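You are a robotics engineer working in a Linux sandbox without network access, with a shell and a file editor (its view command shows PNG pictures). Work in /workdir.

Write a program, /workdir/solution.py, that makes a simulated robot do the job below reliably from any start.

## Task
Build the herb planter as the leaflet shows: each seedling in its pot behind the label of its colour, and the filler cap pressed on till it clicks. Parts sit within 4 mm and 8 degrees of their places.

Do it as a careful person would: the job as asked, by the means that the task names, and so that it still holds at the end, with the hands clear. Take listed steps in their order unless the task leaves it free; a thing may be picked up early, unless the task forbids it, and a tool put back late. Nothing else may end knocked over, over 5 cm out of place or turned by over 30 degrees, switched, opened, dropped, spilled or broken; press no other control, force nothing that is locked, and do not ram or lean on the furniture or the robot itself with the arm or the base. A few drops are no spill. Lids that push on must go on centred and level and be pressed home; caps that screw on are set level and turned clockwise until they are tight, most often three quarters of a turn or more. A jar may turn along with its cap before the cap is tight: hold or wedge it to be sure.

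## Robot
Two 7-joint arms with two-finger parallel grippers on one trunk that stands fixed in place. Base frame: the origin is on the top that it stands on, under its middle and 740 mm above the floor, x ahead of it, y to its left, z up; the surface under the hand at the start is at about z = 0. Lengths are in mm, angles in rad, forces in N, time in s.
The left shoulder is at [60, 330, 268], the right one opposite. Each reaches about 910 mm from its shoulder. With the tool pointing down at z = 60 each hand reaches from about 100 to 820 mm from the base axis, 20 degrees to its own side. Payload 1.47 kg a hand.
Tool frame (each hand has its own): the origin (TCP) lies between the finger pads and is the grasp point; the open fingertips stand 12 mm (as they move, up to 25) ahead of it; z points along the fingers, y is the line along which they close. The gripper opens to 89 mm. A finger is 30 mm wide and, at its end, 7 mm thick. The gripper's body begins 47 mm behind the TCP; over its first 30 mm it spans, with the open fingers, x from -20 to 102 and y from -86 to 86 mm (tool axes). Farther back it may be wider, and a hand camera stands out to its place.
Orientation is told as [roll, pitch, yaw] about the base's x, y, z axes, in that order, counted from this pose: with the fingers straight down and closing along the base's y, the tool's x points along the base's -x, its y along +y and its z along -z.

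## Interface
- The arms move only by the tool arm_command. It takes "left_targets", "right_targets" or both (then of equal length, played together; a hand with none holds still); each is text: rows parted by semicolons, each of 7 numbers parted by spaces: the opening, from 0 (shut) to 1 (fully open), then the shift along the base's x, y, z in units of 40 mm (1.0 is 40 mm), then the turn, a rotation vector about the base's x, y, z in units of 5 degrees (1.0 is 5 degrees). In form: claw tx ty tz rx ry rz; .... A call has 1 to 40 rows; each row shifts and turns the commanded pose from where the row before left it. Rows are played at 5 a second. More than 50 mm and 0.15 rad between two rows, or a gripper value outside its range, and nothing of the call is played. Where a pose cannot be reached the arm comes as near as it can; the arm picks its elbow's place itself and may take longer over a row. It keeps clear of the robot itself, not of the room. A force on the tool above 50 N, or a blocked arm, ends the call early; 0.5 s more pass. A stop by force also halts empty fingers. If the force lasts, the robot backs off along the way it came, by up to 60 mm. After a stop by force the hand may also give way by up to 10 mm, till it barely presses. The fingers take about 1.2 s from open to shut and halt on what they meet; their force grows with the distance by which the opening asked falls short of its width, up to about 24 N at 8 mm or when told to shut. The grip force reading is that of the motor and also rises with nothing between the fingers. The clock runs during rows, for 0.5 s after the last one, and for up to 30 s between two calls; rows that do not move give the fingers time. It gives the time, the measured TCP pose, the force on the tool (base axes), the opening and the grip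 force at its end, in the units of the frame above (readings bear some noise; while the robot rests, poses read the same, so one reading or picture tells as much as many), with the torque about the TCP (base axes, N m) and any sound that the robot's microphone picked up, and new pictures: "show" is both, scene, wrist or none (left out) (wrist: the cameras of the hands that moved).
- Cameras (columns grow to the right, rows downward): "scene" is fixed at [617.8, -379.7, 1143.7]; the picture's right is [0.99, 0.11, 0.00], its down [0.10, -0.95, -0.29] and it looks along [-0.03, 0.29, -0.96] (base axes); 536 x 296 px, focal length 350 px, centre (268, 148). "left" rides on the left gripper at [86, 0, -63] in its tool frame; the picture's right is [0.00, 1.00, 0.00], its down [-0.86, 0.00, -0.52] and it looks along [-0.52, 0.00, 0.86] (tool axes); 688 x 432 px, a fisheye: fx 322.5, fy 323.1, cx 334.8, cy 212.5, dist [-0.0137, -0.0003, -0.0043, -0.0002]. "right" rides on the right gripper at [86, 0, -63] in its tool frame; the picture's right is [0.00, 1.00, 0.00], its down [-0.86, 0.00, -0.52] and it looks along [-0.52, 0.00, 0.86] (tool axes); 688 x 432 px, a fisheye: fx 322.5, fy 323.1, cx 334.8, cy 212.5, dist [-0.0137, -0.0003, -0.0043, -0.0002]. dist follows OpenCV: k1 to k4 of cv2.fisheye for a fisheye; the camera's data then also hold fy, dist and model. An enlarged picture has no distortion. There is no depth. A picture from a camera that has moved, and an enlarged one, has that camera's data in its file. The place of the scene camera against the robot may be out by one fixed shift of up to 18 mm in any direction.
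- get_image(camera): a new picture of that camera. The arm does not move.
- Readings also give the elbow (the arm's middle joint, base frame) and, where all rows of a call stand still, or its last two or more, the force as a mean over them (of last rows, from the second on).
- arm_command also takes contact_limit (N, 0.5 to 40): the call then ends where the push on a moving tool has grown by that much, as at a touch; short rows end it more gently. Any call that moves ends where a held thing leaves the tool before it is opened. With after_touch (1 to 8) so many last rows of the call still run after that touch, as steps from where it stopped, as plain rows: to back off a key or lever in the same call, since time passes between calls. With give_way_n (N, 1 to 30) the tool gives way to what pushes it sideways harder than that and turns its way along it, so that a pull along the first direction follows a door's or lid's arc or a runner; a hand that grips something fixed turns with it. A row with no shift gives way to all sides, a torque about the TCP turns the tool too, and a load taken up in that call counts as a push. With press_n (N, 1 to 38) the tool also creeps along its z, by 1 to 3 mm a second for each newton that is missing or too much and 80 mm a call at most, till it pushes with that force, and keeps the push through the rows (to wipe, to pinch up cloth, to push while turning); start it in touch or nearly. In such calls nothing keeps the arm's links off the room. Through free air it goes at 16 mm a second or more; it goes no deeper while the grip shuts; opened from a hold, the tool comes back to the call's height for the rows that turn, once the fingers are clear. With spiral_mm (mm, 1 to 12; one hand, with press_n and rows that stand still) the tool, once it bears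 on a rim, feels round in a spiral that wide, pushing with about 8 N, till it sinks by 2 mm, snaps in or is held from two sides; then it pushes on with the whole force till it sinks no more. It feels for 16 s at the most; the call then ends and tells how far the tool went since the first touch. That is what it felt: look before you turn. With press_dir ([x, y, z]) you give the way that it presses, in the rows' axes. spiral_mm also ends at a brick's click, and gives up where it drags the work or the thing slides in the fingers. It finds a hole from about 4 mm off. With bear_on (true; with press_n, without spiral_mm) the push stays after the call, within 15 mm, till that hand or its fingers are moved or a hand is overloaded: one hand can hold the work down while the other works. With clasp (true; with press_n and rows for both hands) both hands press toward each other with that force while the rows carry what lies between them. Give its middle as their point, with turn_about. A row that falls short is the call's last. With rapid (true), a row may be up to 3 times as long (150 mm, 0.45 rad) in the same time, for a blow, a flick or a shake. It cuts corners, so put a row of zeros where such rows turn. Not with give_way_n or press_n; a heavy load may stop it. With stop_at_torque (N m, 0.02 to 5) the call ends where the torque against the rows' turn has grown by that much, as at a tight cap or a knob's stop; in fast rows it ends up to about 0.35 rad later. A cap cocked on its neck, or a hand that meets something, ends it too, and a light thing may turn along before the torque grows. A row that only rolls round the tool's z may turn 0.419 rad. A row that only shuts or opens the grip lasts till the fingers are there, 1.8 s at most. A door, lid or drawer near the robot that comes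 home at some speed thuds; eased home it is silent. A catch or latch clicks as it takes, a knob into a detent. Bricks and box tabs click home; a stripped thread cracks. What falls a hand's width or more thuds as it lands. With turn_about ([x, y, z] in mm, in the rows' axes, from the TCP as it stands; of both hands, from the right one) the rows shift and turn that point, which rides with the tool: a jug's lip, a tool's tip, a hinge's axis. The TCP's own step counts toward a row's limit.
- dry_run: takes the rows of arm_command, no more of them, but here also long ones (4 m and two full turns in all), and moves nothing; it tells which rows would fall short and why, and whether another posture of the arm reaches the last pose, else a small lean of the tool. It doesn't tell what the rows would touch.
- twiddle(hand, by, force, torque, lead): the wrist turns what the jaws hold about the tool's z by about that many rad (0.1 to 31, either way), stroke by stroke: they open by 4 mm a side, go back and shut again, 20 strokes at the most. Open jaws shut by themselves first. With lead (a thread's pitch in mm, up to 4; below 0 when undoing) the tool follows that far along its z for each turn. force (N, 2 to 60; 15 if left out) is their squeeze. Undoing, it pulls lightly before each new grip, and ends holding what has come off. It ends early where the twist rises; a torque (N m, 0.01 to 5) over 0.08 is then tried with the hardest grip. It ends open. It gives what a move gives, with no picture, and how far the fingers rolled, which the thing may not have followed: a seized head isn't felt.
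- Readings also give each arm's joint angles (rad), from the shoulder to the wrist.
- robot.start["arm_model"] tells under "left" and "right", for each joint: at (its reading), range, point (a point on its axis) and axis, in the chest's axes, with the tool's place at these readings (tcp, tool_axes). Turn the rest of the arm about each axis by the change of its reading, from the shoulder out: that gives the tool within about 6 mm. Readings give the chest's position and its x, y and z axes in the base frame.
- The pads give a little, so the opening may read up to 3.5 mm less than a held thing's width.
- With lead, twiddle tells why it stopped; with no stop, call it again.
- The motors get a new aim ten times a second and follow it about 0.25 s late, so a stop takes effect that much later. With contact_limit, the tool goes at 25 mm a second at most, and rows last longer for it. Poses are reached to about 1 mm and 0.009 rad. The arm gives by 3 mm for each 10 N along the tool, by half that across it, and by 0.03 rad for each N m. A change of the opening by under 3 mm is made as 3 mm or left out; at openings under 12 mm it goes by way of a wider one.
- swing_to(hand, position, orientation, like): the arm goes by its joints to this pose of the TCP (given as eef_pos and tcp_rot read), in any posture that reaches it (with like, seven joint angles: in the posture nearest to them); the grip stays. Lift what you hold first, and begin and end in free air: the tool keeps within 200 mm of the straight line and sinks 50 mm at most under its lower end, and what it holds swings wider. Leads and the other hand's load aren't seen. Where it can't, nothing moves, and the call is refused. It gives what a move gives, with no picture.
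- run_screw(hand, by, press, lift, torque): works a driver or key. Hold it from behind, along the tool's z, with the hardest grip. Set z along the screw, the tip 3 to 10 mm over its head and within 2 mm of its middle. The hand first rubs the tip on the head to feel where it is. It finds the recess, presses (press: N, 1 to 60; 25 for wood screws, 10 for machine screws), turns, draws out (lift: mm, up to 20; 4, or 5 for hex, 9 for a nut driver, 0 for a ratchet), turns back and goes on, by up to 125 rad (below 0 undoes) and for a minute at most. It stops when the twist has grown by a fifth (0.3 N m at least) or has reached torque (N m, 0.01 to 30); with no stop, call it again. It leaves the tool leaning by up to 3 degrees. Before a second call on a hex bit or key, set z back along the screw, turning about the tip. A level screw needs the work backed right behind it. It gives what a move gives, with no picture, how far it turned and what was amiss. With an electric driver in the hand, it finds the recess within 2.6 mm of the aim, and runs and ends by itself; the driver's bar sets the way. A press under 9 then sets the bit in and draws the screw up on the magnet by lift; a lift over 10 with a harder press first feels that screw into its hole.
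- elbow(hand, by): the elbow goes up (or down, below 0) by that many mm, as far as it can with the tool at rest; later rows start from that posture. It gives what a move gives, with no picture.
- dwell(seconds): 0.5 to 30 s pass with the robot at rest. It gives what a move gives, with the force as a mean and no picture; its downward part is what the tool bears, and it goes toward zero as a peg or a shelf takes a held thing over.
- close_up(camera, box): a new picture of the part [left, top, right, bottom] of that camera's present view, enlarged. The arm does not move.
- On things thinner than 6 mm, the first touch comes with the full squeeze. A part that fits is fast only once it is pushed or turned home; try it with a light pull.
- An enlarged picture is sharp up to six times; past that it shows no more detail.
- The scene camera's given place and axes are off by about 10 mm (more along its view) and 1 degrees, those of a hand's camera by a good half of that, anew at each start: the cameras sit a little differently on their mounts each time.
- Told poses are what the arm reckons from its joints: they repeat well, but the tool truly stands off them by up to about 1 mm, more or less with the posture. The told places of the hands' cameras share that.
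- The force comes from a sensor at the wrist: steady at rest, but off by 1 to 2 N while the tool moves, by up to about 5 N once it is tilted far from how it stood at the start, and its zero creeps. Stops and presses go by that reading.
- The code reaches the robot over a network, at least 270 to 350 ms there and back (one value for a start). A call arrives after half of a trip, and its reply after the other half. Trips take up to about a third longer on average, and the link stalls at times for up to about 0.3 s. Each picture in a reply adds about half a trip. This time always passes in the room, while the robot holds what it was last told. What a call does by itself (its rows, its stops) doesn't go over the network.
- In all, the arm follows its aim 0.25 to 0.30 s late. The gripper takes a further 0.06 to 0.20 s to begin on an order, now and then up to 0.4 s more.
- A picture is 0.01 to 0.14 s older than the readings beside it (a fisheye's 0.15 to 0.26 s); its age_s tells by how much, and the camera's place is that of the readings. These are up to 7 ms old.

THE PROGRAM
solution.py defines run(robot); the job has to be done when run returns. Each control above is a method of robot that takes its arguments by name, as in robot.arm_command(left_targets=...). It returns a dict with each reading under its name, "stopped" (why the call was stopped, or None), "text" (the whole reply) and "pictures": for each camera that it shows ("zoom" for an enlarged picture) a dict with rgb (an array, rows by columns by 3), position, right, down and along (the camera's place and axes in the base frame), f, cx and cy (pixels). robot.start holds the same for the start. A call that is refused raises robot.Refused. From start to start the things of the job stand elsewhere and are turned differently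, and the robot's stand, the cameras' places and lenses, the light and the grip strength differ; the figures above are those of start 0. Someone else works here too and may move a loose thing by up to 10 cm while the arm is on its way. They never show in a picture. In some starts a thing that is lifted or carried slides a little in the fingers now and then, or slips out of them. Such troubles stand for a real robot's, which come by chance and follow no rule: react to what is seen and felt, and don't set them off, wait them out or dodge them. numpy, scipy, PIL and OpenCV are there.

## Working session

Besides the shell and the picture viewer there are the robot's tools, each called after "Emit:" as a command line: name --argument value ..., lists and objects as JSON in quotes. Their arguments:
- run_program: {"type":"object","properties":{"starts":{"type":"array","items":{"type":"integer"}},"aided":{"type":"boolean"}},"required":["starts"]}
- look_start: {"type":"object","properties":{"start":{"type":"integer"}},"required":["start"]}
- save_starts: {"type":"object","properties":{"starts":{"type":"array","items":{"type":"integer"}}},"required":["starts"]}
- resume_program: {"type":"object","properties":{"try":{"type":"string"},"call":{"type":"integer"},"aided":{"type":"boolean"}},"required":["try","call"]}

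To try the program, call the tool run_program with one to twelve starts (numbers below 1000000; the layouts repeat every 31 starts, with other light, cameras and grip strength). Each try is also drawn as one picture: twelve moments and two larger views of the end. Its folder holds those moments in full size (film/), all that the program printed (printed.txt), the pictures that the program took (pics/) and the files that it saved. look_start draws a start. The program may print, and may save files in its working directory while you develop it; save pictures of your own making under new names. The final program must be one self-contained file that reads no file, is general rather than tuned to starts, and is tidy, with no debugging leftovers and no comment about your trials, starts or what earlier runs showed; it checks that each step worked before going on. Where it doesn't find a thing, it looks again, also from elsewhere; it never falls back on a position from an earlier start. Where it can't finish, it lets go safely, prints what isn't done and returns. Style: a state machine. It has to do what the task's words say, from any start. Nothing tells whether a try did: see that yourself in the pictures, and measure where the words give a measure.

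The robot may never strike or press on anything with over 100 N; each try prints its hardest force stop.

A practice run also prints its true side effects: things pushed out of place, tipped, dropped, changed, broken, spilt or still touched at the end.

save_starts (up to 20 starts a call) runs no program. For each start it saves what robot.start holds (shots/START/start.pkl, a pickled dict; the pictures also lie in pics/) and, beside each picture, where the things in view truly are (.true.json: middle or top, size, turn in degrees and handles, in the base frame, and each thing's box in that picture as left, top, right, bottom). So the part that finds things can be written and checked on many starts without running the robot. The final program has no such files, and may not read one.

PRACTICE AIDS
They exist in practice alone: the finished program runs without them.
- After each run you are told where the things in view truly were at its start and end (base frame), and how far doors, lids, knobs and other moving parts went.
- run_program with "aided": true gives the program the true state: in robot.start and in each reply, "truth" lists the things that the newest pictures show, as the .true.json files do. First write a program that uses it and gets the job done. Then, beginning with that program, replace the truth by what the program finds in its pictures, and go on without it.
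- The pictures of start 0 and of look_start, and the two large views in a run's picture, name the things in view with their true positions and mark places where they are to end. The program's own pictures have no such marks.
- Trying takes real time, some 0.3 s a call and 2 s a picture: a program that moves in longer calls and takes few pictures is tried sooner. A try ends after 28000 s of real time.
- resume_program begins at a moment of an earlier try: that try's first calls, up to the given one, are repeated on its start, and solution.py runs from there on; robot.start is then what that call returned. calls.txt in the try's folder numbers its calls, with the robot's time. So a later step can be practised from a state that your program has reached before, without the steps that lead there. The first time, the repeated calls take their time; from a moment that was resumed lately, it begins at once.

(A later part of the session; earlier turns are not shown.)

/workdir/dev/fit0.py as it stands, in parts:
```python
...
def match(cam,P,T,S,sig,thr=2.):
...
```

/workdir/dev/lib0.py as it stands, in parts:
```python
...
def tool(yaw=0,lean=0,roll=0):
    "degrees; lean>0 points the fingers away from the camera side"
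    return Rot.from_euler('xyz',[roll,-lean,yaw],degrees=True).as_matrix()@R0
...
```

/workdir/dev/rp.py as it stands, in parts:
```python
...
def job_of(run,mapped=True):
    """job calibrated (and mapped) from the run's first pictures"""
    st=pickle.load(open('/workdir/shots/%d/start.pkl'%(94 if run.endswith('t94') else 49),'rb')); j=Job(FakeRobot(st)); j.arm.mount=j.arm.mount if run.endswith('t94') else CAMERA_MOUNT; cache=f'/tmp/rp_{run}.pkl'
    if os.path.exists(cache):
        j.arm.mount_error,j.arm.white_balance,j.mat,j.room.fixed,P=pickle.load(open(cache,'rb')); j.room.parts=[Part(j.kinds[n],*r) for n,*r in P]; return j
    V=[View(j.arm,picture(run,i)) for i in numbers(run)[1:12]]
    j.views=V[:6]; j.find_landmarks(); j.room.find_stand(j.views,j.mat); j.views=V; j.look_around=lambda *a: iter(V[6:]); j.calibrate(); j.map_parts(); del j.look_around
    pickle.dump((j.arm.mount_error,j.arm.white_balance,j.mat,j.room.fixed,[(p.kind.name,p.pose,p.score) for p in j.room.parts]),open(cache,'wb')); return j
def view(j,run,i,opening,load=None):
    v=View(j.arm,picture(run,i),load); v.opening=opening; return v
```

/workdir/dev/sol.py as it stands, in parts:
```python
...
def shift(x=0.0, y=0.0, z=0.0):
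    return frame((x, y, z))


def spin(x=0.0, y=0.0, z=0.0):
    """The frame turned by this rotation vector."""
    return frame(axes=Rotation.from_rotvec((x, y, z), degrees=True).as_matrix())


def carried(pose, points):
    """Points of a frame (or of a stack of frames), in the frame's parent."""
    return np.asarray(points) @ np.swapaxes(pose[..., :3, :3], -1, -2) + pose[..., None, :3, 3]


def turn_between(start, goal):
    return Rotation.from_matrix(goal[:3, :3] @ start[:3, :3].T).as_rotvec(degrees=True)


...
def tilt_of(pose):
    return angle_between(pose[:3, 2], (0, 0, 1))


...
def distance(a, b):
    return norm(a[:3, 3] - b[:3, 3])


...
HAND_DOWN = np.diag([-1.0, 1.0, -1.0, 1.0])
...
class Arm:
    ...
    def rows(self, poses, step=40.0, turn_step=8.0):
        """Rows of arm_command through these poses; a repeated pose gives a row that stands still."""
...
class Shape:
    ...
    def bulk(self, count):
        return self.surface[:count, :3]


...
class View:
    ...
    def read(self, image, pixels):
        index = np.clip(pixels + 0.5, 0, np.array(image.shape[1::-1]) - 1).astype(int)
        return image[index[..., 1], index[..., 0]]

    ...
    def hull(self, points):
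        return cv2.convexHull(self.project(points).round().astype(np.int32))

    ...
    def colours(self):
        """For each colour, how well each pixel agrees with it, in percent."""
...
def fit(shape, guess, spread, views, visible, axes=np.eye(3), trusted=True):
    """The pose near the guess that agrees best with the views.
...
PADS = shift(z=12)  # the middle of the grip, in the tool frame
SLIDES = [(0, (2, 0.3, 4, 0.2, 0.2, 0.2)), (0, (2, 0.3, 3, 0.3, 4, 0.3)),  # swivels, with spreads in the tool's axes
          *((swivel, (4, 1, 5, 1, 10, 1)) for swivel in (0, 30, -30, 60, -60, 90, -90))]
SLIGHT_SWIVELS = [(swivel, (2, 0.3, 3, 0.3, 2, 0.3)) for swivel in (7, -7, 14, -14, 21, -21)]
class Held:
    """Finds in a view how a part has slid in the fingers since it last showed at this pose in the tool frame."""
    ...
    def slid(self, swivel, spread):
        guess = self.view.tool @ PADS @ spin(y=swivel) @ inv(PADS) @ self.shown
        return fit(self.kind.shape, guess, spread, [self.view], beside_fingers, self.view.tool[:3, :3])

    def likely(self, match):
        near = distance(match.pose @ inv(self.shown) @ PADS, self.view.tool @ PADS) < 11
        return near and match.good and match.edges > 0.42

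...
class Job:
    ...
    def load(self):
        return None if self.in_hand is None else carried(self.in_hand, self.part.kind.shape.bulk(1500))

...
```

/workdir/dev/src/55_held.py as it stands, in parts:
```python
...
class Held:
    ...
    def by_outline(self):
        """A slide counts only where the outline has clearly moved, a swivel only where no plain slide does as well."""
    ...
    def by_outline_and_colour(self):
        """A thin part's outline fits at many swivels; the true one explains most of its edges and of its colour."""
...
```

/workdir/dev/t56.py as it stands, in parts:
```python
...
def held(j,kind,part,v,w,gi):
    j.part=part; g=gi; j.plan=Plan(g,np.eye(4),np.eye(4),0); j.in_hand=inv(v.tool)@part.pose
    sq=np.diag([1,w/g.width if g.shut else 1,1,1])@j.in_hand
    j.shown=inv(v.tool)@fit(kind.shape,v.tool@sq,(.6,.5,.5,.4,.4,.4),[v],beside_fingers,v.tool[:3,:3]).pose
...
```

```bash
cd /workdir/dev; cat > t85.py <<'EOF'
from rp import *
S=pickle.load(open('/tmp/labseq.pkl','rb')); out=[]
def covered(view,kind,pose):
    mask=cv2.fillConvexPoly(np.zeros_like(view.clear),view.hull(carried(pose,kind.shape.bulk(1500))),1)>0
    return float(view.colours[kind.mark][mask].sum())/100
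last=None; rng=np.random.default_rng(int(sys.argv[1]))
for r,c,seq,pose in S[int(sys.argv[1])::2]:
    if r!=last: j=job_of(r); last=r
    k=j.kinds[c+' label']; V=[view(j,r,i,37) for i in seq]; v=V[0]
    hf=lambda p:inv(v.tool)@fit(k.shape,p,(0.6,0.5,0.5,0.4,0.4,0.4),[v],beside_fingers,v.tool[:3,:3]).pose
    true=hf(pose)
    for err in (0,0.1,-13,13,-35,35):
        shown=PADS@spin(y=err)@inv(PADS)@true if err!=0.1 else hf(shift(*rng.normal(0,.5,3))@pose)
        if abs(err)==13: shown=inv(v.tool)@fit(k.shape,v.tool@shown,(1.5,0.5,1.5,0.4,0.4,0.4),[v],beside_fingers,v.tool[:3,:3]).pose
        for n,w in enumerate(V[1:4]):
            if abs(err)>1 and n!=1: continue
            h=Held(k,w,shown); C=[h.still]+[h.slid(*way) for way in SLIDES+SLIGHT_SWIVELS]; rows=[]
            for q in C:
                d=inv(w.tool@true)@q.pose
                rows.append((q.edges,q.colours,q.length,covered(w,k,q.pose),h.likely(q),norm(turn_between(h.still.pose,q.pose)),d[1,3],d[2,3],np.degrees(np.arctan2(d[2,1],d[2,2])),q.doubt,distance(q.pose@inv(shown)@PADS,w.tool@PADS)))
            out.append((r,c,round(tilt_of(v.tool@HAND_DOWN)),round(err),n,np.array(rows,float)))
pickle.dump(out,open('/tmp/labc%s.pkl'%sys.argv[1],'wb'))
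EOF
export OMP_NUM_THREADS=1 OPENBLAS_NUM_THREADS=1; time (python3 t85.py 0 & python3 t85.py 1; wait)
cat > t86.py <<'EOF'
import pickle,numpy as np
np.set_printoptions(suppress=True,precision=2,linewidth=170)
D=pickle.load(open('/tmp/labc0.pkl','rb'))+pickle.load(open('/tmp/labc1.pkl','rb'))
SW=[0,0,0,30,-30,60,-60,90,-90]
def r0(R,veto=0):
    best=R[0]; uns=R[0][0]
    for sw,m in zip(SW,R[1:]):
        if R[0][0]<0.44 and best[0]<0.6:
            if m[4] and m[0]>max(best[0],uns if sw else 0)+0.15 and m[3]>=veto*best[3]: best=m
            uns=max(uns,0 if sw else m[0])
    return best
def report(name,rule):
    s=name.ljust(24)
    for err in(0,-13,13,-35,35):
        Q=[d for d in D if d[3]==err]; E=np.array([rule(d[5]) for d in Q])
        s+=' | %+d: %2d/%2d'%(err,(abs(E[:,6])>2).sum(),(abs(E[:,6])>5).sum())
        if err==0: s+=' z%2d ch%3d of %d'%((abs(E[:,7])>5.5).sum(),(E[:,5]>0).sum(),len(Q))
    print(s)
def rule(R,a,m1,m2,turn=3):
    ok=R[:,4]>0; ok[0]=True
    merit=R[:,0]*R[:,2]/max(R[0,2],100)+a*R[:,3]/max(R[ok,3].max(),1)-m1-m2*(R[:,5]>turn); merit[0]+=m1; merit[~ok]=-9
    return R[np.argmax(merit)]
if __name__=='__main__':
    report('old',r0); report('old veto',lambda R:r0(R,.9))
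    for a in(.7,1.2):
        for m1 in(.15,.25):
            for m2 in(0,.06,.12,.18): report('a%s m%s %s'%(a,m1,m2),lambda R:rule(R,a,m1,m2))
EOF
python3 t86.py
```

```text
old                      | +0:  8/ 5 z 4 ch 56 of 496 | -13: 45/40 | +13: 40/16 | -35: 57/56 | +35: 28/24
old veto                 | +0:  3/ 0 z 4 ch 56 of 496 | -13: 45/40 | +13: 37/17 | -35: 57/56 | +35: 29/24
a0.7 m0.15 0             | +0: 25/10 z 7 ch147 of 496 | -13:  6/ 4 | +13: 14/ 7 | -35: 11/ 5 | +35: 13/ 9
a0.7 m0.15 0.06          | +0:  8/ 2 z 9 ch135 of 496 | -13:  7/ 5 | +13: 26/17 | -35: 11/ 6 | +35: 14/10
a0.7 m0.15 0.12          | +0:  3/ 0 z 7 ch134 of 496 | -13: 11/ 8 | +13: 51/39 | -35: 14/12 | +35: 14/10
a0.7 m0.15 0.18          | +0:  3/ 0 z 7 ch134 of 496 | -13: 20/16 | +13: 76/64 | -35: 21/19 | +35: 18/14
a0.7 m0.25 0             | +0: 10/ 3 z 3 ch 61 of 496 | -13:  9/ 6 | +13: 38/31 | -35: 11/ 5 | +35: 13/ 9
a0.7 m0.25 0.06          | +0:  4/ 0 z 4 ch 59 of 496 | -13: 14/11 | +13: 64/58 | -35: 11/ 6 | +35: 15/11
a0.7 m0.25 0.12          | +0:  2/ 0 z 3 ch 59 of 496 | -13: 26/21 | +13: 77/70 | -35: 14/12 | +35: 22/20
a0.7 m0.25 0.18          | +0:  2/ 0 z 3 ch 59 of 496 | -13: 31/26 | +13: 83/74 | -35: 21/19 | +35: 25/24
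a1.2 m0.15 0             | +0: 31/13 z12 ch158 of 496 | -13:  6/ 4 | +13: 13/ 9 | -35: 11/ 5 | +35: 13/ 9
a1.2 m0.15 0.06          | +0:  9/ 3 z11 ch144 of 496 | -13:  7/ 5 | +13: 25/17 | -35: 11/ 5 | +35: 14/10
a1.2 m0.15 0.12          | +0:  3/ 0 z 8 ch142 of 496 | -13: 10/ 7 | +13: 49/40 | -35: 13/10 | +35: 15/11
a1.2 m0.15 0.18          | +0:  3/ 0 z 8 ch142 of 496 | -13: 12/ 9 | +13: 74/63 | -35: 15/13 | +35: 19/16
a1.2 m0.25 0             | +0: 15/ 4 z 6 ch 62 of 496 | -13:  8/ 6 | +13: 38/31 | -35: 11/ 5 | +35: 13/ 9
a1.2 m0.25 0.06          | +0:  5/ 0 z 6 ch 59 of 496 | -13: 12/ 9 | +13: 62/57 | -35: 11/ 5 | +35: 15/11
a1.2 m0.25 0.12          | +0:  2/ 0 z 5 ch 58 of 496 | -13: 19/15 | +13: 75/70 | -35: 13/10 | +35: 21/18
a1.2 m0.25 0.18          | +0:  2/ 0 z 5 ch 58 of 496 | -13: 24/19 | +13: 83/76 | -35: 15/13 | +35: 24/21
real	5m45.131s
user	11m21.251s
sys	0m0.769s
```

```bash
cd /workdir/dev; ls; cat src/55_held.py; diff -r src src_v9 | head -200; cmp ../solution.py final_v9.py && echo same
```

```text
a1.py
a2.py
a3.py
a4.py
a5.py
a6.py
ba.py
cam0.py
d1.py
d2.py
d3.py
d4.py
d5.py
d6.py
d7.py
d8.py
d9.py
deck11.pkl
drops.py
e1.py
e2.py
e3.py
e4.py
ed.py
final_v8.py
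final_v9.py
fit0.py
harness.py
held.py
kin0.py
lib0.py
lint.py
logs.py
mk.sh
mkgraft.py
mkresume.py
mont.py
off.py
pm.py
probe.py
probe2.py
rp.py
slips.py
sm.sh
sol.py
src
src_v1
src_v2
src_v3
src_v4
src_v5
src_v6
src_v7
src_v8
src_v9
t1.py
t10.py
t11.py
t12.py
t13.py
t14.py
t15.py
t16.py
t2.py
t20.py
t21.py
t22.py
t23.py
t24.py
t25.py
t3.py
t30.py
t31.py
t32.py
t33.py
t34.py
t35.py
t4.py
t40.py
t41.py
t42.py
t43.py
t44.py
t45.py
t46.py
t47.py
t48.py
t49.py
t5.py
t50.py
t51.py
t52.py
t53.py
t54.py
t55.py
t56.py
t6.py
t60.py
t7.py
t70.py
t71.py
t72.py
t73.py
t74.py
t75.py
t76.py
t77.py
t78.py
t79.py
t8.py
t80.py
t81.py
t82.py
t83.py
t84.py
t85.py
t86.py
t9.py
tl.sh
tr.sh
x_probe.py
z96.py

# ---------------------------------------------------------------------------------------------------- in the hand

PADS = shift(z=12)  # the middle of the grip, in the tool frame
SLIDES = [(0, (2, 0.3, 4, 0.2, 0.2, 0.2)), (0, (2, 0.3, 3, 0.3, 4, 0.3)),  # swivels, with spreads in the tool's axes
          *((swivel, (4, 1, 5, 1, 10, 1)) for swivel in (0, 30, -30, 60, -60, 90, -90))]
SLIGHT_SWIVELS = [(swivel, (2, 0.3, 3, 0.3, 2, 0.3)) for swivel in (7, -7, 14, -14, 21, -21)]


class Held:
    """Finds in a view how a part has slid in the fingers since it last showed at this pose in the tool frame."""

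    def __init__(self, kind, view, shown):
        self.kind, self.view, self.shown = kind, view, shown
        outlines = outlines_of(kind.shape, view.tool @ shown, [view], beside_fingers)
        self.still = Match(view.tool @ shown, *agreement(outlines, view.tool @ shown),
                           length=sum(outline.weight for outline in outlines))

    def slid(self, swivel, spread):
        guess = self.view.tool @ PADS @ spin(y=swivel) @ inv(PADS) @ self.shown
        return fit(self.kind.shape, guess, spread, [self.view], beside_fingers, self.view.tool[:3, :3])

    def likely(self, match):
        near = distance(match.pose @ inv(self.shown) @ PADS, self.view.tool @ PADS) < 11
        return near and match.good and match.edges > 0.42

    def by_outline(self):
        """A slide counts only where the outline has clearly moved, a swivel only where no plain slide does as well."""
        best, unswivelled = self.still, self.still.edges
        for swivel, spread in SLIDES:
            if self.still.edges < 0.44 and best.edges < 0.6:
                match = self.slid(swivel, spread)
                if self.likely(match) and match.edges > max(best.edges, unswivelled if swivel else 0) + 0.15:
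                    best = match
                unswivelled = max(unswivelled, 0 if swivel else match.edges)
        return best

    def by_outline_and_colour(self):
        """A thin part's outline fits at many swivels; the true one explains most of its edges and of its colour."""
        matches = [self.still, *filter(self.likely, (self.slid(*way) for way in SLIDES + SLIGHT_SWIVELS))]
        hulls = [self.view.hull(carried(match.pose, self.kind.shape.bulk(1500))) for match in matches]
        masks = [cv2.fillConvexPoly(np.zeros_like(self.view.clear), hull, 1) > 0 for hull in hulls]
        colours = np.array([self.view.colours[self.kind.mark][mask].sum() for mask in masks], float)
        edges = np.array([match.edges * match.length for match in matches]) / max(self.still.length, LEAST)
        merits = edges + WEIGHT * colours / max(colours.max(), 1)
        return matches[merits.argmax() if merits.max() > merits[0] + MARGIN else 0]
diff -r src/20_arm.py src_v9/20_arm.py
7c7
< CAMERA_MOUNT = shift(86, 0, -63) @ spin(y=-31.14) @ spin(z=90)  # near enough to aim by
---
> CAMERA_MOUNT = shift(86, 0, -63) @ spin(y=-31.14) @ spin(z=90)
21,25d20
< def camera_pose(picture):
<     axes = Rotation.from_matrix(np.array([picture['right'], picture['down'], picture['along']]).T).as_matrix()
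<     return frame(picture['position'], axes)
< 
< 
57d51
<         self.mount = inv(self.pose) @ camera_pose(robot.start['pictures'][side])  # the camera's, as it is told
diff -r src/40_view.py src_v9/40_view.py
17,18c17,19
<         self.told = camera_pose(picture)
<         self.tool = self.told @ inv(arm.mount)
---
>         axes = Rotation.from_matrix(np.array([picture['right'], picture['down'], picture['along']]).T).as_matrix()
>         self.told = frame(picture['position'], axes)
>         self.tool = self.told @ inv(CAMERA_MOUNT)
Only in src: 55_held.py
diff -r src/70_job.py src_v9/70_job.py
7a8,10
> PADS = shift(z=12)  # the middle of the grip, in the tool frame
> SLIDES = [(0, (2, 0.3, 4, 0.2, 0.2, 0.2)), (0, (2, 0.3, 3, 0.3, 4, 0.3)),  # swivels, with spreads in the tool's axes
>           *((swivel, (4, 1, 5, 1, 10, 1)) for swivel in (0, 30, -30, 60, -60, 90, -90))]
159c162
<         grip, kind = self.plan.grip, self.part.kind
---
>         grip, shape, expected = self.plan.grip, self.part.kind.shape, view.tool @ self.shown
164,165c167,177
<         held = Held(kind, view, self.shown)
<         best = held.by_outline_and_colour() if kind.name.endswith('label') else held.by_outline()
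---
>         still = best = Match(expected, *agreement(outlines_of(shape, expected, [view], beside_fingers), expected))
>         note('still', 'E%.2f C%.2f' % (best.edges, best.colours))
>         unswivelled = still.edges
>         for swivel, spread in SLIDES:
>             if still.edges < 0.44 and best.edges < 0.6:
>                 guess = view.tool @ PADS @ spin(y=swivel) @ inv(PADS) @ self.shown
>                 match = fit(shape, guess, spread, [view], beside_fingers, view.tool[:3, :3])
>                 near = distance(match.pose @ inv(self.shown) @ PADS, view.tool @ PADS) < 11
>                 to_beat = max(best.edges, unswivelled if swivel else 0) + 0.15
>                 best = match if near and match.good and match.edges > max(0.42, to_beat) else best
>                 unswivelled = max(unswivelled, 0 if swivel else match.edges)
167c179
<         note('in hand', 'still E%.2f best E%.2f C%.2f' % (held.still.edges, best.edges, best.colours), pr(inv(self.shown) @ slide @ self.shown), truth_in_hand(self, view), 'SLID' * (best is not held.still))
---
>         note('in hand', 'best E%.2f C%.2f' % (best.edges, best.colours), pr(inv(self.shown) @ slide @ self.shown), truth_in_hand(self, view), 'SLID' * (best.pose is not expected))
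same
```

```bash
cd /workdir/dev; sed -n 140,200p src/70_job.py; cat t86.py; cat t84.py; grep -n "label" src/35_parts.py src/60_plan.py | head -40
```

```text
        return match.edges > 0.4

    def track_planter(self, view):
        """Follows the planter, and looks for its trough if it has been moved; tells whether it is found."""
        if self.follow_planter(view):
            return True
        trough, parts = self.steps[0].part, self.room.parts
        self.room.parts = [part for part in parts if not part.placed]
        found, self.room.parts = self.room.sightings(trough.kind, [view], 1), parts
        for other in found:
            before = trough.pose
            self.room.move(trough, levelled(trough.kind.nearest_turn(other.pose, before), 0))
            if self.follow_planter(view):
                return True
            self.room.move(trough, before)
        return False

    def measure_in_hand(self, view):
        """Follows the part if it has slid in the fingers; tells whether it is there at all."""
        grip, kind = self.plan.grip, self.part.kind
        felt = abs(self.arm.width - grip.width + 1) < 4 and self.arm.squeeze > (0.45 if grip.shut else 10)
        note('feel', self.arm.width, self.arm.squeeze, 'SLIPPED' * self.arm.slipped)
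        if self.arm.slipped or not (felt or grip.shut):
            return False
        held = Held(kind, view, self.shown)
        best = held.by_outline_and_colour() if kind.name.endswith('label') else held.by_outline()
        slide = inv(view.tool) @ best.pose @ inv(self.shown)
        note('in hand', 'still E%.2f best E%.2f C%.2f' % (held.still.edges, best.edges, best.colours), pr(inv(self.shown) @ slide @ self.shown), truth_in_hand(self, view), 'SLID' * (best is not held.still))
        self.in_hand, self.shown, self.seen = slide @ self.in_hand, slide @ self.shown, best.score > 0.22
        return felt or best.good or best.edges > 0.42

    def held_well(self):
        """Whether the camera shows how the part hangs in the fingers, and the hand can bring it to its goal so."""
        hold, width = inv(self.in_hand), self.plan.grip.width
        if norm(turn_between(self.plan.hold, hold)) < 12:
            return self.seen
        return self.seen and self.planner().stance(self.goal() @ hold, hand_points(width, width + 10), 9) < np.inf

    # ------------------------------------------------------------------------------------------------ places

    def seat(self, step):
        """Where the part of this step belongs. Seedling and cloche go where their pot truly stands."""
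        seat = self.room.of_kind(step.carrier)[0].pose @ step.seat
        for pot in self.room.of_kind(self.kinds['pot']):
            offset = pot.middle[:2] - seat[:2, 3]
            if pot.placed and step.kind is not pot.kind and norm(offset) < 3:
                seat = shift(*np.clip(offset, -0.8, 0.8)) @ seat
        return seat

    def uncovered(self):
        """The steps, but for the cap's, whose parts sit in the deck with nothing over them."""
        covered = [step.under for step in self.steps if step.part]
        return [step for step in self.steps[2:-1] if step.part and step not in covered]

    def site(self):
        """The place nearest the mat's middle where the trough has room."""
        heights = self.room.heights(without=self.part).grown(15)
        foot = self.kinds['trough'].shape.bulk(4000)
        for place in sorted(product(range(-70, 71, 10), range(-40, 41, 10)), key=norm):
            if heights.gaps(carried(self.mat @ shift(*place), foot)).min() >= 0:
                return self.mat @ shift(*place)
import pickle,numpy as np
np.set_printoptions(suppress=True,precision=2,linewidth=170)
D=pickle.load(open('/tmp/labc0.pkl','rb'))+pickle.load(open('/tmp/labc1.pkl','rb'))
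SW=[0,0,0,30,-30,60,-60,90,-90]
def r0(R,veto=0):
    best=R[0]; uns=R[0][0]
    for sw,m in zip(SW,R[1:]):
        if R[0][0]<0.44 and best[0]<0.6:
            if m[4] and m[0]>max(best[0],uns if sw else 0)+0.15 and m[3]>=veto*best[3]: best=m
            uns=max(uns,0 if sw else m[0])
    return best
def report(name,rule):
    s=name.ljust(24)
    for err in(0,-13,13,-35,35):
        Q=[d for d in D if d[3]==err]; E=np.array([rule(d[5]) for d in Q])
        s+=' | %+d: %2d/%2d'%(err,(abs(E[:,6])>2).sum(),(abs(E[:,6])>5).sum())
        if err==0: s+=' z%2d ch%3d of %d'%((abs(E[:,7])>5.5).sum(),(E[:,5]>0).sum(),len(Q))
    print(s)
def rule(R,a,m1,m2,turn=3):
    ok=R[:,4]>0; ok[0]=True
    merit=R[:,0]*R[:,2]/max(R[0,2],100)+a*R[:,3]/max(R[ok,3].max(),1)-m1-m2*(R[:,5]>turn); merit[0]+=m1; merit[~ok]=-9
    return R[np.argmax(merit)]
if __name__=='__main__':
    report('old',r0); report('old veto',lambda R:r0(R,.9))
    for a in(.7,1.2):
        for m1 in(.15,.25):
            for m2 in(0,.06,.12,.18): report('a%s m%s %s'%(a,m1,m2),lambda R:rule(R,a,m1,m2))
import pickle,numpy as np
np.set_printoptions(suppress=True,precision=1,linewidth=170)
D=pickle.load(open('/tmp/labs0.pkl','rb'))+pickle.load(open('/tmp/labs1.pkl','rb'))
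for name in('by_outline','by_outline_and_colour'):
    for err in(0,-13,13,-35,35):
        E=np.array([d[3][err,name][-1] for d in D]); print(name,err,'>5deg',(abs(E[:,2])>5).sum(),'>2.5mm',(abs(E[:,0])>2.5).sum(),'>6mm',(abs(E[:,0])>6).sum(),'z>3',(abs(E[:,1])>3).sum(),'changed',(abs(E).sum(1)>1e-3).sum(),'leans',[d[2] for d,e in zip(D,E) if abs(e[0])>2.5][:14])
for d in D:
    a,b=d[3][0,'by_outline'][-1],d[3][0,'by_outline_and_colour'][-1]
    if abs(a).sum()+abs(b).sum()>1e-3: print(d[:3],'old',a,'new',b,'held offset',d[4][1:3,3])
src/35_parts.py:51:def label_shape(colour):
src/35_parts.py:185:        seedling, label = seedling_shape(colour), label_shape(colour)
src/35_parts.py:186:        poses = rests(label, spin(), half) + rests(label, spin(x=90), full, sway=2, doubt=0.05, bias=7)
src/35_parts.py:188:                  Kind(colour + ' label', label, colour, flip, by_sides + by_faces + by_ends, poses, stands=False)]
src/35_parts.py:215:    labels = [Step(kinds[colour + ' label'], deck, shift(x, LABEL_ROW, DECK_TOP), 14) for colour, x in herbs]
src/35_parts.py:219:            *pots, *seedlings, *cloches, *labels, gauge, cap]
```

```bash
cd /workdir/dev; sed -n 45,62p src/35_parts.py; sed -n 85,135p src/35_parts.py; sed -n 176,190p src/35_parts.py; cat rp.py; cat t83.py; cat z96.py | head -40
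```

```text
def cloche_shape():
    shape = Shape(56, 56, 80).turned('glass', [(28, 0), (28, 52), (22, 61), (7, 66)], rounded=(2, 3))
    return shape.turned('teal', [(7, 66), (7, 78), (5, 80)], rounded=(2,))


def label_shape(colour):
    shape = Shape(38, 6, 42).block('plain', 12, 3, 0.7, 24.7, edges=('bottom', 'upright'))
    return shape.block(colour, 37.8, 5.6, 24.7, 42)


def gauge_shape():
    shape = Shape(15, 15, 76).turned('plain', [(5, 0.5), (5, 40)], rounded=(1,))
    shape.turned('pale', [(7.5, 40), (7.5, 75)])
    return shape.turned('red', [(7.5, 42), (7.5, 54)])


def cap_shape():
    for lean in leans:
        sin = np.sin(np.radians(lean))
        tips.append((lean, 10 * sin, floor + 14 * abs(sin), slack, cost))
    for waist, lean in product(waists, SIDE_LEANS):
        sin, cos = np.sin(np.radians(lean)), np.cos(np.radians(lean))
        x, z = np.sign(sin) * (depth - 14 * abs(cos)), waist - 11 * abs(sin) * np.sign(round(cos, 3))
        tips.append((lean, x, z, max(2.5, depth - 4), cost + 1))
    return [Grip(place @ tool_pose((x, 0, z), 0, lean) @ shift(z=-fingertip(width)), width, width + play,
                 width - squeeze if squeeze else 0.0, *others) for lean, x, z, *others in tips]


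@dataclass
class Rest:
    """A way in which a part may stand or lie, how far a guess at it may be off, and how unlikely it is."""
    pose: np.ndarray
    spread: tuple
    doubt: float
    bias: float = 0.0  # how much nearer to its foot its patch of colour is centred than when it stands


def rests(shape, tipped, yaws=(0,), sway=0.7, doubt=0.0, bias=0.0):
    centred = tipped @ shift(z=-shape.size[2] / 2)
    pose = shift(z=-carried(centred, shape.bulk(3000))[:, 2].min()) @ centred
    off = 3 + 0.025 * shape.size[0]
    turn = np.ptp(yaws) / len(yaws) / 2 + 0.01
    return [Rest(spin(z=yaw) @ pose, (off, off, 5, sway, sway, turn), doubt, bias) for yaw in yaws]


@dataclass(eq=False)
class Kind:
    """A sort of part. mark is the colour by which it is found; turns are the yaws that leave it looking the same."""
    name: str
    shape: Shape
    mark: str
    turns: range
    grips: list
    rests: list
    count: int = 1
    stands: bool = True      # whether it stays upright on a bare top
    twin: np.ndarray = None  # how it is turned over where it looks much the same from above either way up

    @cached_property
    def slants(self):
        """All the ways in which it may lean on something."""
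        rolls = range(0, 180, 30) if len(self.turns) == 2 else (0,)
        return [Rest(spin(z=yaw) @ spin(y=tilt) @ spin(z=roll), (4, 4, 4, 7, 7, 7), 0.06)
                for tilt in range(0, 181, 20)
                for yaw in np.linspace(0, 360, 1 + int(18 * np.sin(np.radians(tilt))), endpoint=False)
                for roll in rolls]

    @cached_property
             round_kind('cloche', cloche_shape(), 'teal', by_knob_or_glass, (90, 106, 134), count=3),
             round_kind('gauge', gauge_shape(), 'red', grips(15, 54, 8, (60,), 6, play=20), (90,), stands=False),
             round_kind('cap', cap_shape(), 'blue', by_disc, (54, 90, 180), twin=on_head(27))]
    gently = grips(32, 34, 5, (32, 18), squeeze=3.0)
    by_sides = grips(38, 27, 6, (33, 43), 2, place=spin(z=90))
    by_faces = grips(5.6, 29, 4, (33,), -4, play=14, cost=2.0)
    lying = shift(z=21.3) @ spin(x=90)
    by_ends = [grip for yaw in flip for grip in grips(41.3, -2, 1.2, place=lying @ spin(z=yaw), cost=1.0)]
    for colour in HERBS:
        seedling, label = seedling_shape(colour), label_shape(colour)
        poses = rests(label, spin(), half) + rests(label, spin(x=90), full, sway=2, doubt=0.05, bias=7)
        kinds += [round_kind(colour + ' seedling', seedling, colour, gently, (90,)),
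                  Kind(colour + ' label', label, colour, flip, by_sides + by_faces + by_ends, poses, stands=False)]
    return {kind.name: kind for kind in kinds}

"""offline replay helpers for final-build runs (pictures only)"""
from off import *
import json,glob,os
from PIL import Image
def picture(run,i):
    f='/workdir/runs/%s/pics/%03d_right.json'%(run,i); p=json.load(open(f)); p['rgb']=np.array(Image.open(f[:-4]+'png').convert('RGB')); return p
def numbers(run): return sorted(int(os.path.basename(f).split('_')[0]) for f in glob.glob(f'/workdir/runs/{run}/pics/*_right.json'))
def job_of(run,mapped=True):
    """job calibrated (and mapped) from the run's first pictures"""
    st=pickle.load(open('/workdir/shots/%d/start.pkl'%(94 if run.endswith('t94') else 49),'rb')); j=Job(FakeRobot(st)); j.arm.mount=j.arm.mount if run.endswith('t94') else CAMERA_MOUNT; cache=f'/tmp/rp_{run}.pkl'
    if os.path.exists(cache):
        j.arm.mount_error,j.arm.white_balance,j.mat,j.room.fixed,P=pickle.load(open(cache,'rb')); j.room.parts=[Part(j.kinds[n],*r) for n,*r in P]; return j
    V=[View(j.arm,picture(run,i)) for i in numbers(run)[1:12]]
    j.views=V[:6]; j.find_landmarks(); j.room.find_stand(j.views,j.mat); j.views=V; j.look_around=lambda *a: iter(V[6:]); j.calibrate(); j.map_parts(); del j.look_around
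    pickle.dump((j.arm.mount_error,j.arm.white_balance,j.mat,j.room.fixed,[(p.kind.name,p.pose,p.score) for p in j.room.parts]),open(cache,'wb')); return j
def view(j,run,i,opening,load=None):
    v=View(j.arm,picture(run,i),load); v.opening=opening; return v
from rp import *
S=pickle.load(open('/tmp/labseq.pkl','rb')); out=[]
sol.LEAST,sol.WEIGHT,sol.MARGIN=100,0.7,0.15
last=None
for r,c,seq,pose in S[int(sys.argv[1])::2]:
    if r!=last: j=job_of(r); last=r
    k=j.kinds[c+' label']; V=[view(j,r,i,37) for i in seq]; v=V[0]
    m=fit(k.shape,pose,(0.6,0.5,0.5,0.4,0.4,0.4),[v],beside_fingers,v.tool[:3,:3]); true=inv(v.tool)@m.pose
    res={}
    for err in (0,-13,13,-35,35):
        start=PADS@spin(y=err)@inv(PADS)@true
        if abs(err)==13: start=inv(v.tool)@fit(k.shape,v.tool@start,(1.5,0.5,1.5,0.4,0.4,0.4),[v],beside_fingers,v.tool[:3,:3]).pose
        for name in('by_outline','by_outline_and_colour'):
            shown=start; row=[]
            for w in V[1:4]:
                shown=inv(w.tool)@getattr(Held(k,w,shown),name)().pose
                d=inv(true)@shown; row.append((d[1,3],d[2,3],np.degrees(np.arctan2(d[2,1],d[2,2]))))
            res[err,name]=np.array(row)
    out.append((r,c,round(tilt_of(v.tool@HAND_DOWN)),res,inv(inv(v.tool)@pose)@true))
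pickle.dump(out,open('/tmp/labs%s.pkl'%sys.argv[1],'wb'))
import numpy as np, json
from PIL import Image
from mont import montage
d='/workdir/runs/052_start96/pics/'
ims=[];idx=[376,378,381,383]
for i in idx:
    im=Image.open(d+'%03d_right.png'%i).convert('RGB').crop((255,235,415,335)).resize((720,450),Image.BICUBIC)
    ims.append(np.array(im))
    j=json.load(open(d+'%03d_right.json'%i)); print(i,{k:(np.round(v,3).tolist() if not isinstance(v,str) else v) for k,v in j.items() if k in('position','along','age_s')})
montage(ims,2,'/tmp/m1.png',idx,1)
```

```bash
cd /workdir/dev; python3 - <<'E'
p='src/55_held.py'; s=open(p).read()
old=s[s.index("        edges = np.array([match.edges * match.length"):]
new='''        edges = np.array([match.edges * match.length for match in matches]) / max(self.still.length, 100)
        swivelled = np.array([norm(turn_between(self.still.pose, match.pose)) > 3 for match in matches])
        merits = edges + 0.7 * colours / max(colours.max(), 1) - 0.12 * swivelled
        return matches[merits.argmax() if merits.max() > merits[0] + 0.15 else 0]
'''
s=s.replace(old,new); open(p,'w').write(s)
p='src/70_job.py'; s=open(p).read()
s=s.replace("""        best = held.by_outline_and_colour() if kind.name.endswith('label') else held.by_outline()
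""","""        label_by_sides = kind.name.endswith('label') and abs(self.in_hand[1, 0]) > 0.9
        best = held.by_outline_and_colour() if label_by_sides else held.by_outline()
""")
open(p,'w').write(s)
E
grep -n "def turn_between" -A4 src/10_geometry.py; grep -n "in_hand" src/70_job.py | head -30; ./mk.sh; nproc; (time python3 t83.py 0) > /tmp/a0.txt 2>&1 & (time python3 t83.py 1) > /tmp/a1.txt 2>&1; wait; cat /tmp/a0.txt /tmp/a1.txt; python3 t84.py | head -60
```

```text
40:def turn_between(start, goal):
41-    return Rotation.from_matrix(goal[:3, :3] @ start[:3, :3].T).as_rotvec(degrees=True)
42-
43-
44-def angle_between(a, b):
44:        self.in_hand = None         # the held part's pose in the tool frame
67:        return None if self.in_hand is None else carried(self.in_hand, self.part.kind.shape.bulk(1500))
70:        return Planner(self.arm, self.room, None if self.in_hand is None else self.part)
157:    def measure_in_hand(self, view):
165:        label_by_sides = kind.name.endswith('label') and abs(self.in_hand[1, 0]) > 0.9
168:        note('in hand', 'still E%.2f best E%.2f C%.2f' % (held.still.edges, best.edges, best.colours), pr(inv(self.shown) @ slide @ self.shown), truth_in_hand(self, view), 'SLID' * (best is not held.still))
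169:        self.in_hand, self.shown, self.seen = slide @ self.in_hand, slide @ self.shown, best.score > 0.22
174:        hold, width = inv(self.in_hand), self.plan.grip.width
450:        self.in_hand = shift(*slack) @ inv(take) @ part.pose
451:        squashed = np.diag([1, grip.shut / grip.width or 1, 1, 1]) @ self.in_hand
455:        note('held', pr(inv(squashed) @ self.shown), 'E%.2f C%.2f' % (match.edges, match.colours), truth_in_hand(self, view))
464:        if not self.measure_in_hand(view):
473:        self.part.pose, self.in_hand = self.arm.pose @ self.in_hand, None
491:        if self.travel(shift(z=hover) @ goal @ inv(self.in_hand)):
494:        return self.look_again if self.measure_in_hand(self.look()) else self.recover
510:            if not self.measure_in_hand(view):
516:            held, wanted = view.tool @ self.in_hand, shift(z=height) @ self.goal()
521:            tool = wanted @ inv(self.in_hand) if askew > 0.7 else shift(*miss) @ view.tool
529:        grip, start, seated = self.plan.grip, self.arm.pose, self.goal() @ inv(self.in_hand)
550:        tool = self.planner().parking(self.spots, inv(self.in_hand), self.plan)
551:        note('park', pr(tool @ HAND_DOWN), pr(tool @ self.in_hand))
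552:        self.plan, self.seating = replace(self.plan, goal=tool @ self.in_hand), False
560:        self.part.pose, self.in_hand, self.step.inspected = self.goal(), None, False
642:        if self.in_hand is not None:
645:            self.in_hand = None
2

real	9m9.261s
user	9m3.491s
sys	0m0.310s

real	9m7.292s
user	9m2.197s
sys	0m0.378s
by_outline 0 >5deg 1 >2.5mm 1 >6mm 1 z>3 6 changed 12 leans [30]
by_outline -13 >5deg 39 >2.5mm 38 >6mm 29 z>3 10 changed 85 leans [30, 45, 30, 20, 30, 30, 30, 45, 30, 30, 30, 30, 20, 30]
by_outline 13 >5deg 38 >2.5mm 36 >6mm 20 z>3 30 changed 85 leans [30, 30, 30, 30, 30, 45, 30, 30, 10, 30, 30, 30, 30, 30]
by_outline -35 >5deg 60 >2.5mm 58 >6mm 57 z>3 55 changed 85 leans [10, 30, 10, 10, 10, 20, 30, 10, 20, 30, 10, 20, 30, 10]
by_outline 35 >5deg 29 >2.5mm 26 >6mm 24 z>3 35 changed 85 leans [30, 30, 30, 30, 30, 45, 30, 30, 10, 30, 30, 30, 30, 30]
by_outline_and_colour 0 >5deg 0 >2.5mm 0 >6mm 0 z>3 10 changed 31 leans []
by_outline_and_colour -13 >5deg 11 >2.5mm 7 >6mm 3 z>3 28 changed 85 leans [45, 45, 30, 45, 30, 45, 30]
by_outline_and_colour 13 >5deg 37 >2.5mm 35 >6mm 24 z>3 23 changed 85 leans [10, 45, 30, 30, 10, 45, 30, 30, 10, 10, 30, 10, 10, 30]
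by_outline_and_colour -35 >5deg 15 >2.5mm 15 >6mm 14 z>3 24 changed 85 leans [45, 30, 30, 30, 30, 45, 30, 30, 30, 30, 30, 30, 30, 30]
by_outline_and_colour 35 >5deg 10 >2.5mm 10 >6mm 7 z>3 27 changed 85 leans [30, 45, 45, 30, 30, 10, 30, 30, 30, 30]
('052_start94', 'green', 10) old [-0. -0. -0.] new [ 0.2  1.4 -1.3] held offset [ 0.2 -0.1]
('052_start95', 'purple', 30) old [-10.1  -8.9 -15.4] new [ 0.3 -5.3 -2.8] held offset [-0.2 -0.1]
('052_start97', 'green', 10) old [0. 0. 0.] new [-1.   2.7  1.7] held offset [-0.2  0.2]
('052_start97', 'yellow', 30) old [-0.9 -5.4  0.1] new [-1.1 -4.9  2.1] held offset [-0.1 -0.1]
('052_start98', 'purple', 45) old [-0. -0.  0.] new [ 0.8 -4.3 -0.2] held offset [-0.4 -0.1]
('051_start88', 'purple', 30) old [-0.  0. -0.] new [-0.4  0.2 -1.9] held offset [ 0.1 -0.2]
('051_start90', 'purple', 30) old [-1.  -0.3 -0. ] new [-1.9  2.8 -0.7] held offset [ 0.7 -0.3]
('051_start91', 'green', 10) old [-0.2 -3.8 -0.1] new [-0.2 -3.8 -0.1] held offset [-0.3  0. ]
('043_start67', 'purple', 45) old [ 0. -0.  0.] new [-1.1  7.3 -0.6] held offset [ 0.4 -0.2]
('043_start68', 'green', 10) old [-0.  0.  0.] new [-0.   0.7  0.8] held offset [ 0.2 -0.1]
('043_start71', 'purple', 30) old [ 0. -0. -0.] new [-0.3 -2.5 -0. ] held offset [-0.3 -0.1]
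('043_start72', 'yellow', 30) old [ 0.7 -3.9 -0.1] new [ 0.9 -3.7 -0.3] held offset [-0.2 -0. ]
('043_start73', 'purple', 30) old [ 0. -0. -0.] new [ 0.3  3.6 -2.2] held offset [ 0.5 -0.2]
('043_start74', 'green', 10) old [-0.  0.  0.] new [-0.6  2.4  2.1] held offset [-0.   0.1]
('035_start55', 'green', 10) old [ 0. -0. -0.] new [-0.4 -0.4 -0.1] held offset [-0.1  0.1]
('035_start59', 'purple', 30) old [-0.3 -2.7 -2. ] new [-0.3 -2.7 -2. ] held offset [ 0.3 -0.2]
('035_start62', 'purple', 30) old [0. 0. 0.] new [ 0.9  0.5 -0.3] held offset [-0.5 -0.3]
('035_start63', 'green', 10) old [ 0. -0. -0.] new [-0.3 -0.4 -0.1] held offset [-0.  -0.3]
('052_start95', 'green', 10) old [-0. -0.  0.] new [ 0.4  1.5 -1.3] held offset [-0.2  0.1]
('052_start96', 'purple', 30) old [ 0.8 -0.3  0.1] new [ 0.4 -2.  -1.5] held offset [-1.  0.]
('052_start97', 'purple', 30) old [ 0.1 -2.4 -0.1] new [-0.6 -4.1 -0.2] held offset [-0.3 -0.3]
('052_start98', 'green', 10) old [ 0. -0.  0.] new [-1.6 -0.2 -2.2] held offset [-0.2 -0.5]
('052_start98', 'yellow', 30) old [ 0.2 -4.2 -0.1] new [ 0.2 -4.2 -0.1] held offset [0.3 0.4]
('051_start90', 'green', 10) old [-0.  0. -0.] new [ 0.7  2.  -1.4] held offset [-0.3  0.3]
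('051_start91', 'purple', 30) old [ 0.6 -2.3  0. ] new [-0.5 -3.  -1.9] held offset [ 0.1 -0.2]
('051_start92', 'green', 10) old [ 0.  0. -0.] new [ 0.8  2.5 -1.7] held offset [-0.2  0.1]
('051_start92', 'yellow', 30) old [-0.  0. -0.] new [ 0.8  0.7 -2.5] held offset [0.2 0.1]
('043_start72', 'purple', 45) old [0. 0. 0.] new [-1.1 -2.6 -0. ] held offset [ 0.1 -0.1]
('043_start74', 'purple', 30) old [ 0.2 -2.2 -0.2] new [ 0.6  0.6 -0.9] held offset [-0.8 -0.3]
('035_start59', 'green', 10) old [ 0.3 -4.6  0.2] new [-0.5 -2.4  1.8] held offset [0.  0.1]
('035_start63', 'purple', 30) old [-0. -0. -0.] new [ 0.4 -4.2  2.6] held offset [ 0.2 -0.1]
```

```bash
cd /workdir/dev; sed -n 440,575p src/70_job.py
```

```text
            self.rise(1)
        self.arm.set_opening(max(grip.shut, grip.width - 9) if grip.width > 24 else grip.shut)
        note('shut', self.arm.width, self.arm.squeeze, 'F', self.arm.force, 'off', self.arm.pose[:3, 3] - take[:3, 3])
        if abs(self.arm.width - grip.width + 1) > 4:
            self.arm.set_opening(max(grip.wide, self.arm.width + 6))
            return self.back_off
        part.score, self.arm.slipped, self.arm.asked = 1.0, False, grip.shut
        self.arm.sounds.clear()
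        view = self.look()
        slack = (inv(view.tool) @ take)[:3, 3] * (1, 0, 1)
        self.in_hand = shift(*slack) @ inv(take) @ part.pose
        squashed = np.diag([1, grip.shut / grip.width or 1, 1, 1]) @ self.in_hand
        match = fit(part.kind.shape, view.tool @ squashed, (0.6, 0.5, 0.5, 0.4, 0.4, 0.4), [view], beside_fingers,
                    view.tool[:3, :3])
        self.shown = inv(view.tool) @ match.pose
        note('held', pr(inv(squashed) @ self.shown), 'E%.2f C%.2f' % (match.edges, match.colours), truth_in_hand(self, view))
        if tilt_of(part.pose) < 1 and part.lowest < BOARD_TOP + 3 and part.kind.name.endswith(('pot', 'seedling')):
            self.spots.append(frame(part.pose[:3, 3]))
        return self.lift

    def lift(self):
        load = carried(self.arm.pose, self.load)
        self.rise(max(20, CARRY_LEVEL - load[:, 2].min(), CLEARANCE - self.planner().tight.gaps(load).min()))
        view = self.look()
        if not self.measure_in_hand(view):
            return self.recover
        self.room.refresh(view, but=self.part)
        self.attempts, self.sighted = 0, False
        return self.carry

    def recover(self):
        """The part has left the fingers. Unless it may have dropped into its seat, it is looked for anew."""
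        print(f'The {self.part.kind.name} has slipped from the fingers.')
        self.part.pose, self.in_hand = self.arm.pose @ self.in_hand, None
        if norm((self.part.pose - self.goal())[:2, 3]) < 8:
            return self.release
        self.room.strike_off(self.part)
        self.arm.set_opening(self.plan.grip.wide)
        return self.choose

    # ------------------------------------------------------------------------------------------------ placing it

    def carry(self):
        self.attempts += 1
        if self.attempts > MOST_ROUNDS or not self.held_well():
            return self.set_aside
        if self.seating and self.step.under:
            self.step.under.inspected = False  # a try that fails may knock it
        goal = self.goal()
        clear = CLEARANCE - self.planner().loose.gaps(carried(goal, self.part.kind.shape.bulk(1500))).min()
        hover = min(max(clear, self.step.depth * self.seating + CLEARANCE), 62)
        if self.travel(shift(z=hover) @ goal @ inv(self.in_hand)):
            return self.align
        self.rise(30)
        return self.look_again if self.measure_in_hand(self.look()) else self.recover

    def look_again(self):
        """Something wasn't as the map has it: the place that the part goes to is viewed from farther off."""
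        for view in self.look_around(self.goal()[:3, 3], 380):
            self.room.refresh(view, but=self.part)
            if not self.fitting or self.track_planter(view):
                self.sighted = True
                return self.carry
        raise Stuck('the planter is not to be seen')

    def align(self):
        """Measures the part and the planter in one picture and corrects, till the part hangs just over its seat."""
        height = self.step.depth * self.seating + 5
        for _ in range(4):
            view = self.look()
            if not self.measure_in_hand(view):
                return self.recover
            if not self.held_well():
                return self.set_aside
            if self.fitting and not self.track_planter(view) and not self.sighted:
                return self.look_again
            held, wanted = view.tool @ self.in_hand, shift(z=height) @ self.goal()
            miss, askew = wanted[:3, 3] - held[:3, 3], norm(turn_between(held, wanted))
            note('miss', miss, 'askew %.1f' % askew)
            if norm(miss[:2]) > 20:
                return self.carry
            tool = wanted @ inv(self.in_hand) if askew > 0.7 else shift(*miss) @ view.tool
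            self.arm.follow([shift(z=max(0, -miss[2])) @ tool, tool, tool], 10)
            if norm(miss) < 2 and askew < 1.5:
                break
        return self.insert

    def insert(self):
        """Lowers the part till it rests, or as far as the fingers have room. If it meets a rim, it tries beside."""
        grip, start, seated = self.plan.grip, self.arm.pose, self.goal() @ inv(self.in_hand)
        early = self.planner().rise(seated, hand_points(grip.width, grip.width + 10))
        lowest, limit = seated[2, 3] + (early or -self.step.overshoot), 7 if self.step.carrier else 12
        tips = self.part.kind.name == 'deck' and self.attempts == 1  # with one end on the rim, it goes half way in
        leeway = max((0.35 if tips else 0.6) * self.step.depth, early + 1.5)
        for aside in DITHER:
            if any(aside):
                above = shift(*self.planter().pose[:3, :2] @ aside) @ start
                self.arm.follow([shift(z=start[2, 3] - self.arm.pose[2, 3]) @ self.arm.pose, above, above], 5)
            self.descend(self.arm.pose[2, 3] - lowest, limit, 2)
            short = self.arm.pose[2, 3] - seated[2, 3]
            note('insert', aside, 'early %.1f short %.1f' % (early, short))
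            if self.arm.slipped or not self.fitting or short < leeway:
                return self.release
        self.rise(start[2, 3] - self.arm.pose[2, 3])
        self.sighted = False
        return self.carry

    def set_aside(self):
        """A part that can't be placed as it is held is set down in the open, to be taken anew."""
        print(f'The {self.part.kind.name} is set down for a new grip.')
        tool = self.planner().parking(self.spots, inv(self.in_hand), self.plan)
        note('park', pr(tool @ HAND_DOWN), pr(tool @ self.in_hand))
        self.plan, self.seating = replace(self.plan, goal=tool @ self.in_hand), False
        self.rise(40)
        if not self.travel(shift(z=40) @ tool) and self.arm.slipped:
            return self.recover
        self.descend(self.arm.pose[2, 3] - tool[2, 3] + 3, 7, 2)
        return self.release

    def release(self):
        self.part.pose, self.in_hand, self.step.inspected = self.goal(), None, False
        self.arm.set_opening(min(self.plan.grip.wide, self.plan.grip.width + 20))
        self.rise(LOOK_HEIGHT - 15)
        return self.check

    def sits_right(self, part, place, views):
        """Measures a part that should be at this place; gives the match, and whether it is near enough."""
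        spread, most_off, most_askew = SEAT_CHECKS.get(part.kind.name, SEAT_CHECKS[None])
        match = self.room.measure(part, views, spread, place)
        match = right_way_up(part.kind, match, views, self.room.sight(without=part))
        off = norm(Part(part.kind, match.pose).middle - Part(part.kind, place).middle)
        note('check', part.kind.name, pr(inv(place) @ match.pose), 'off %.1f E%.2f C%.2f' % (off, match.edges, match.colours), truth_of(part))
        return match, match.plain and off < most_off and norm(turn_between(match.pose, place)) < most_askew

    def check(self):
        """Sees that the part sits as it should, if need be from other sides; if it doesn't, it is taken again."""
```

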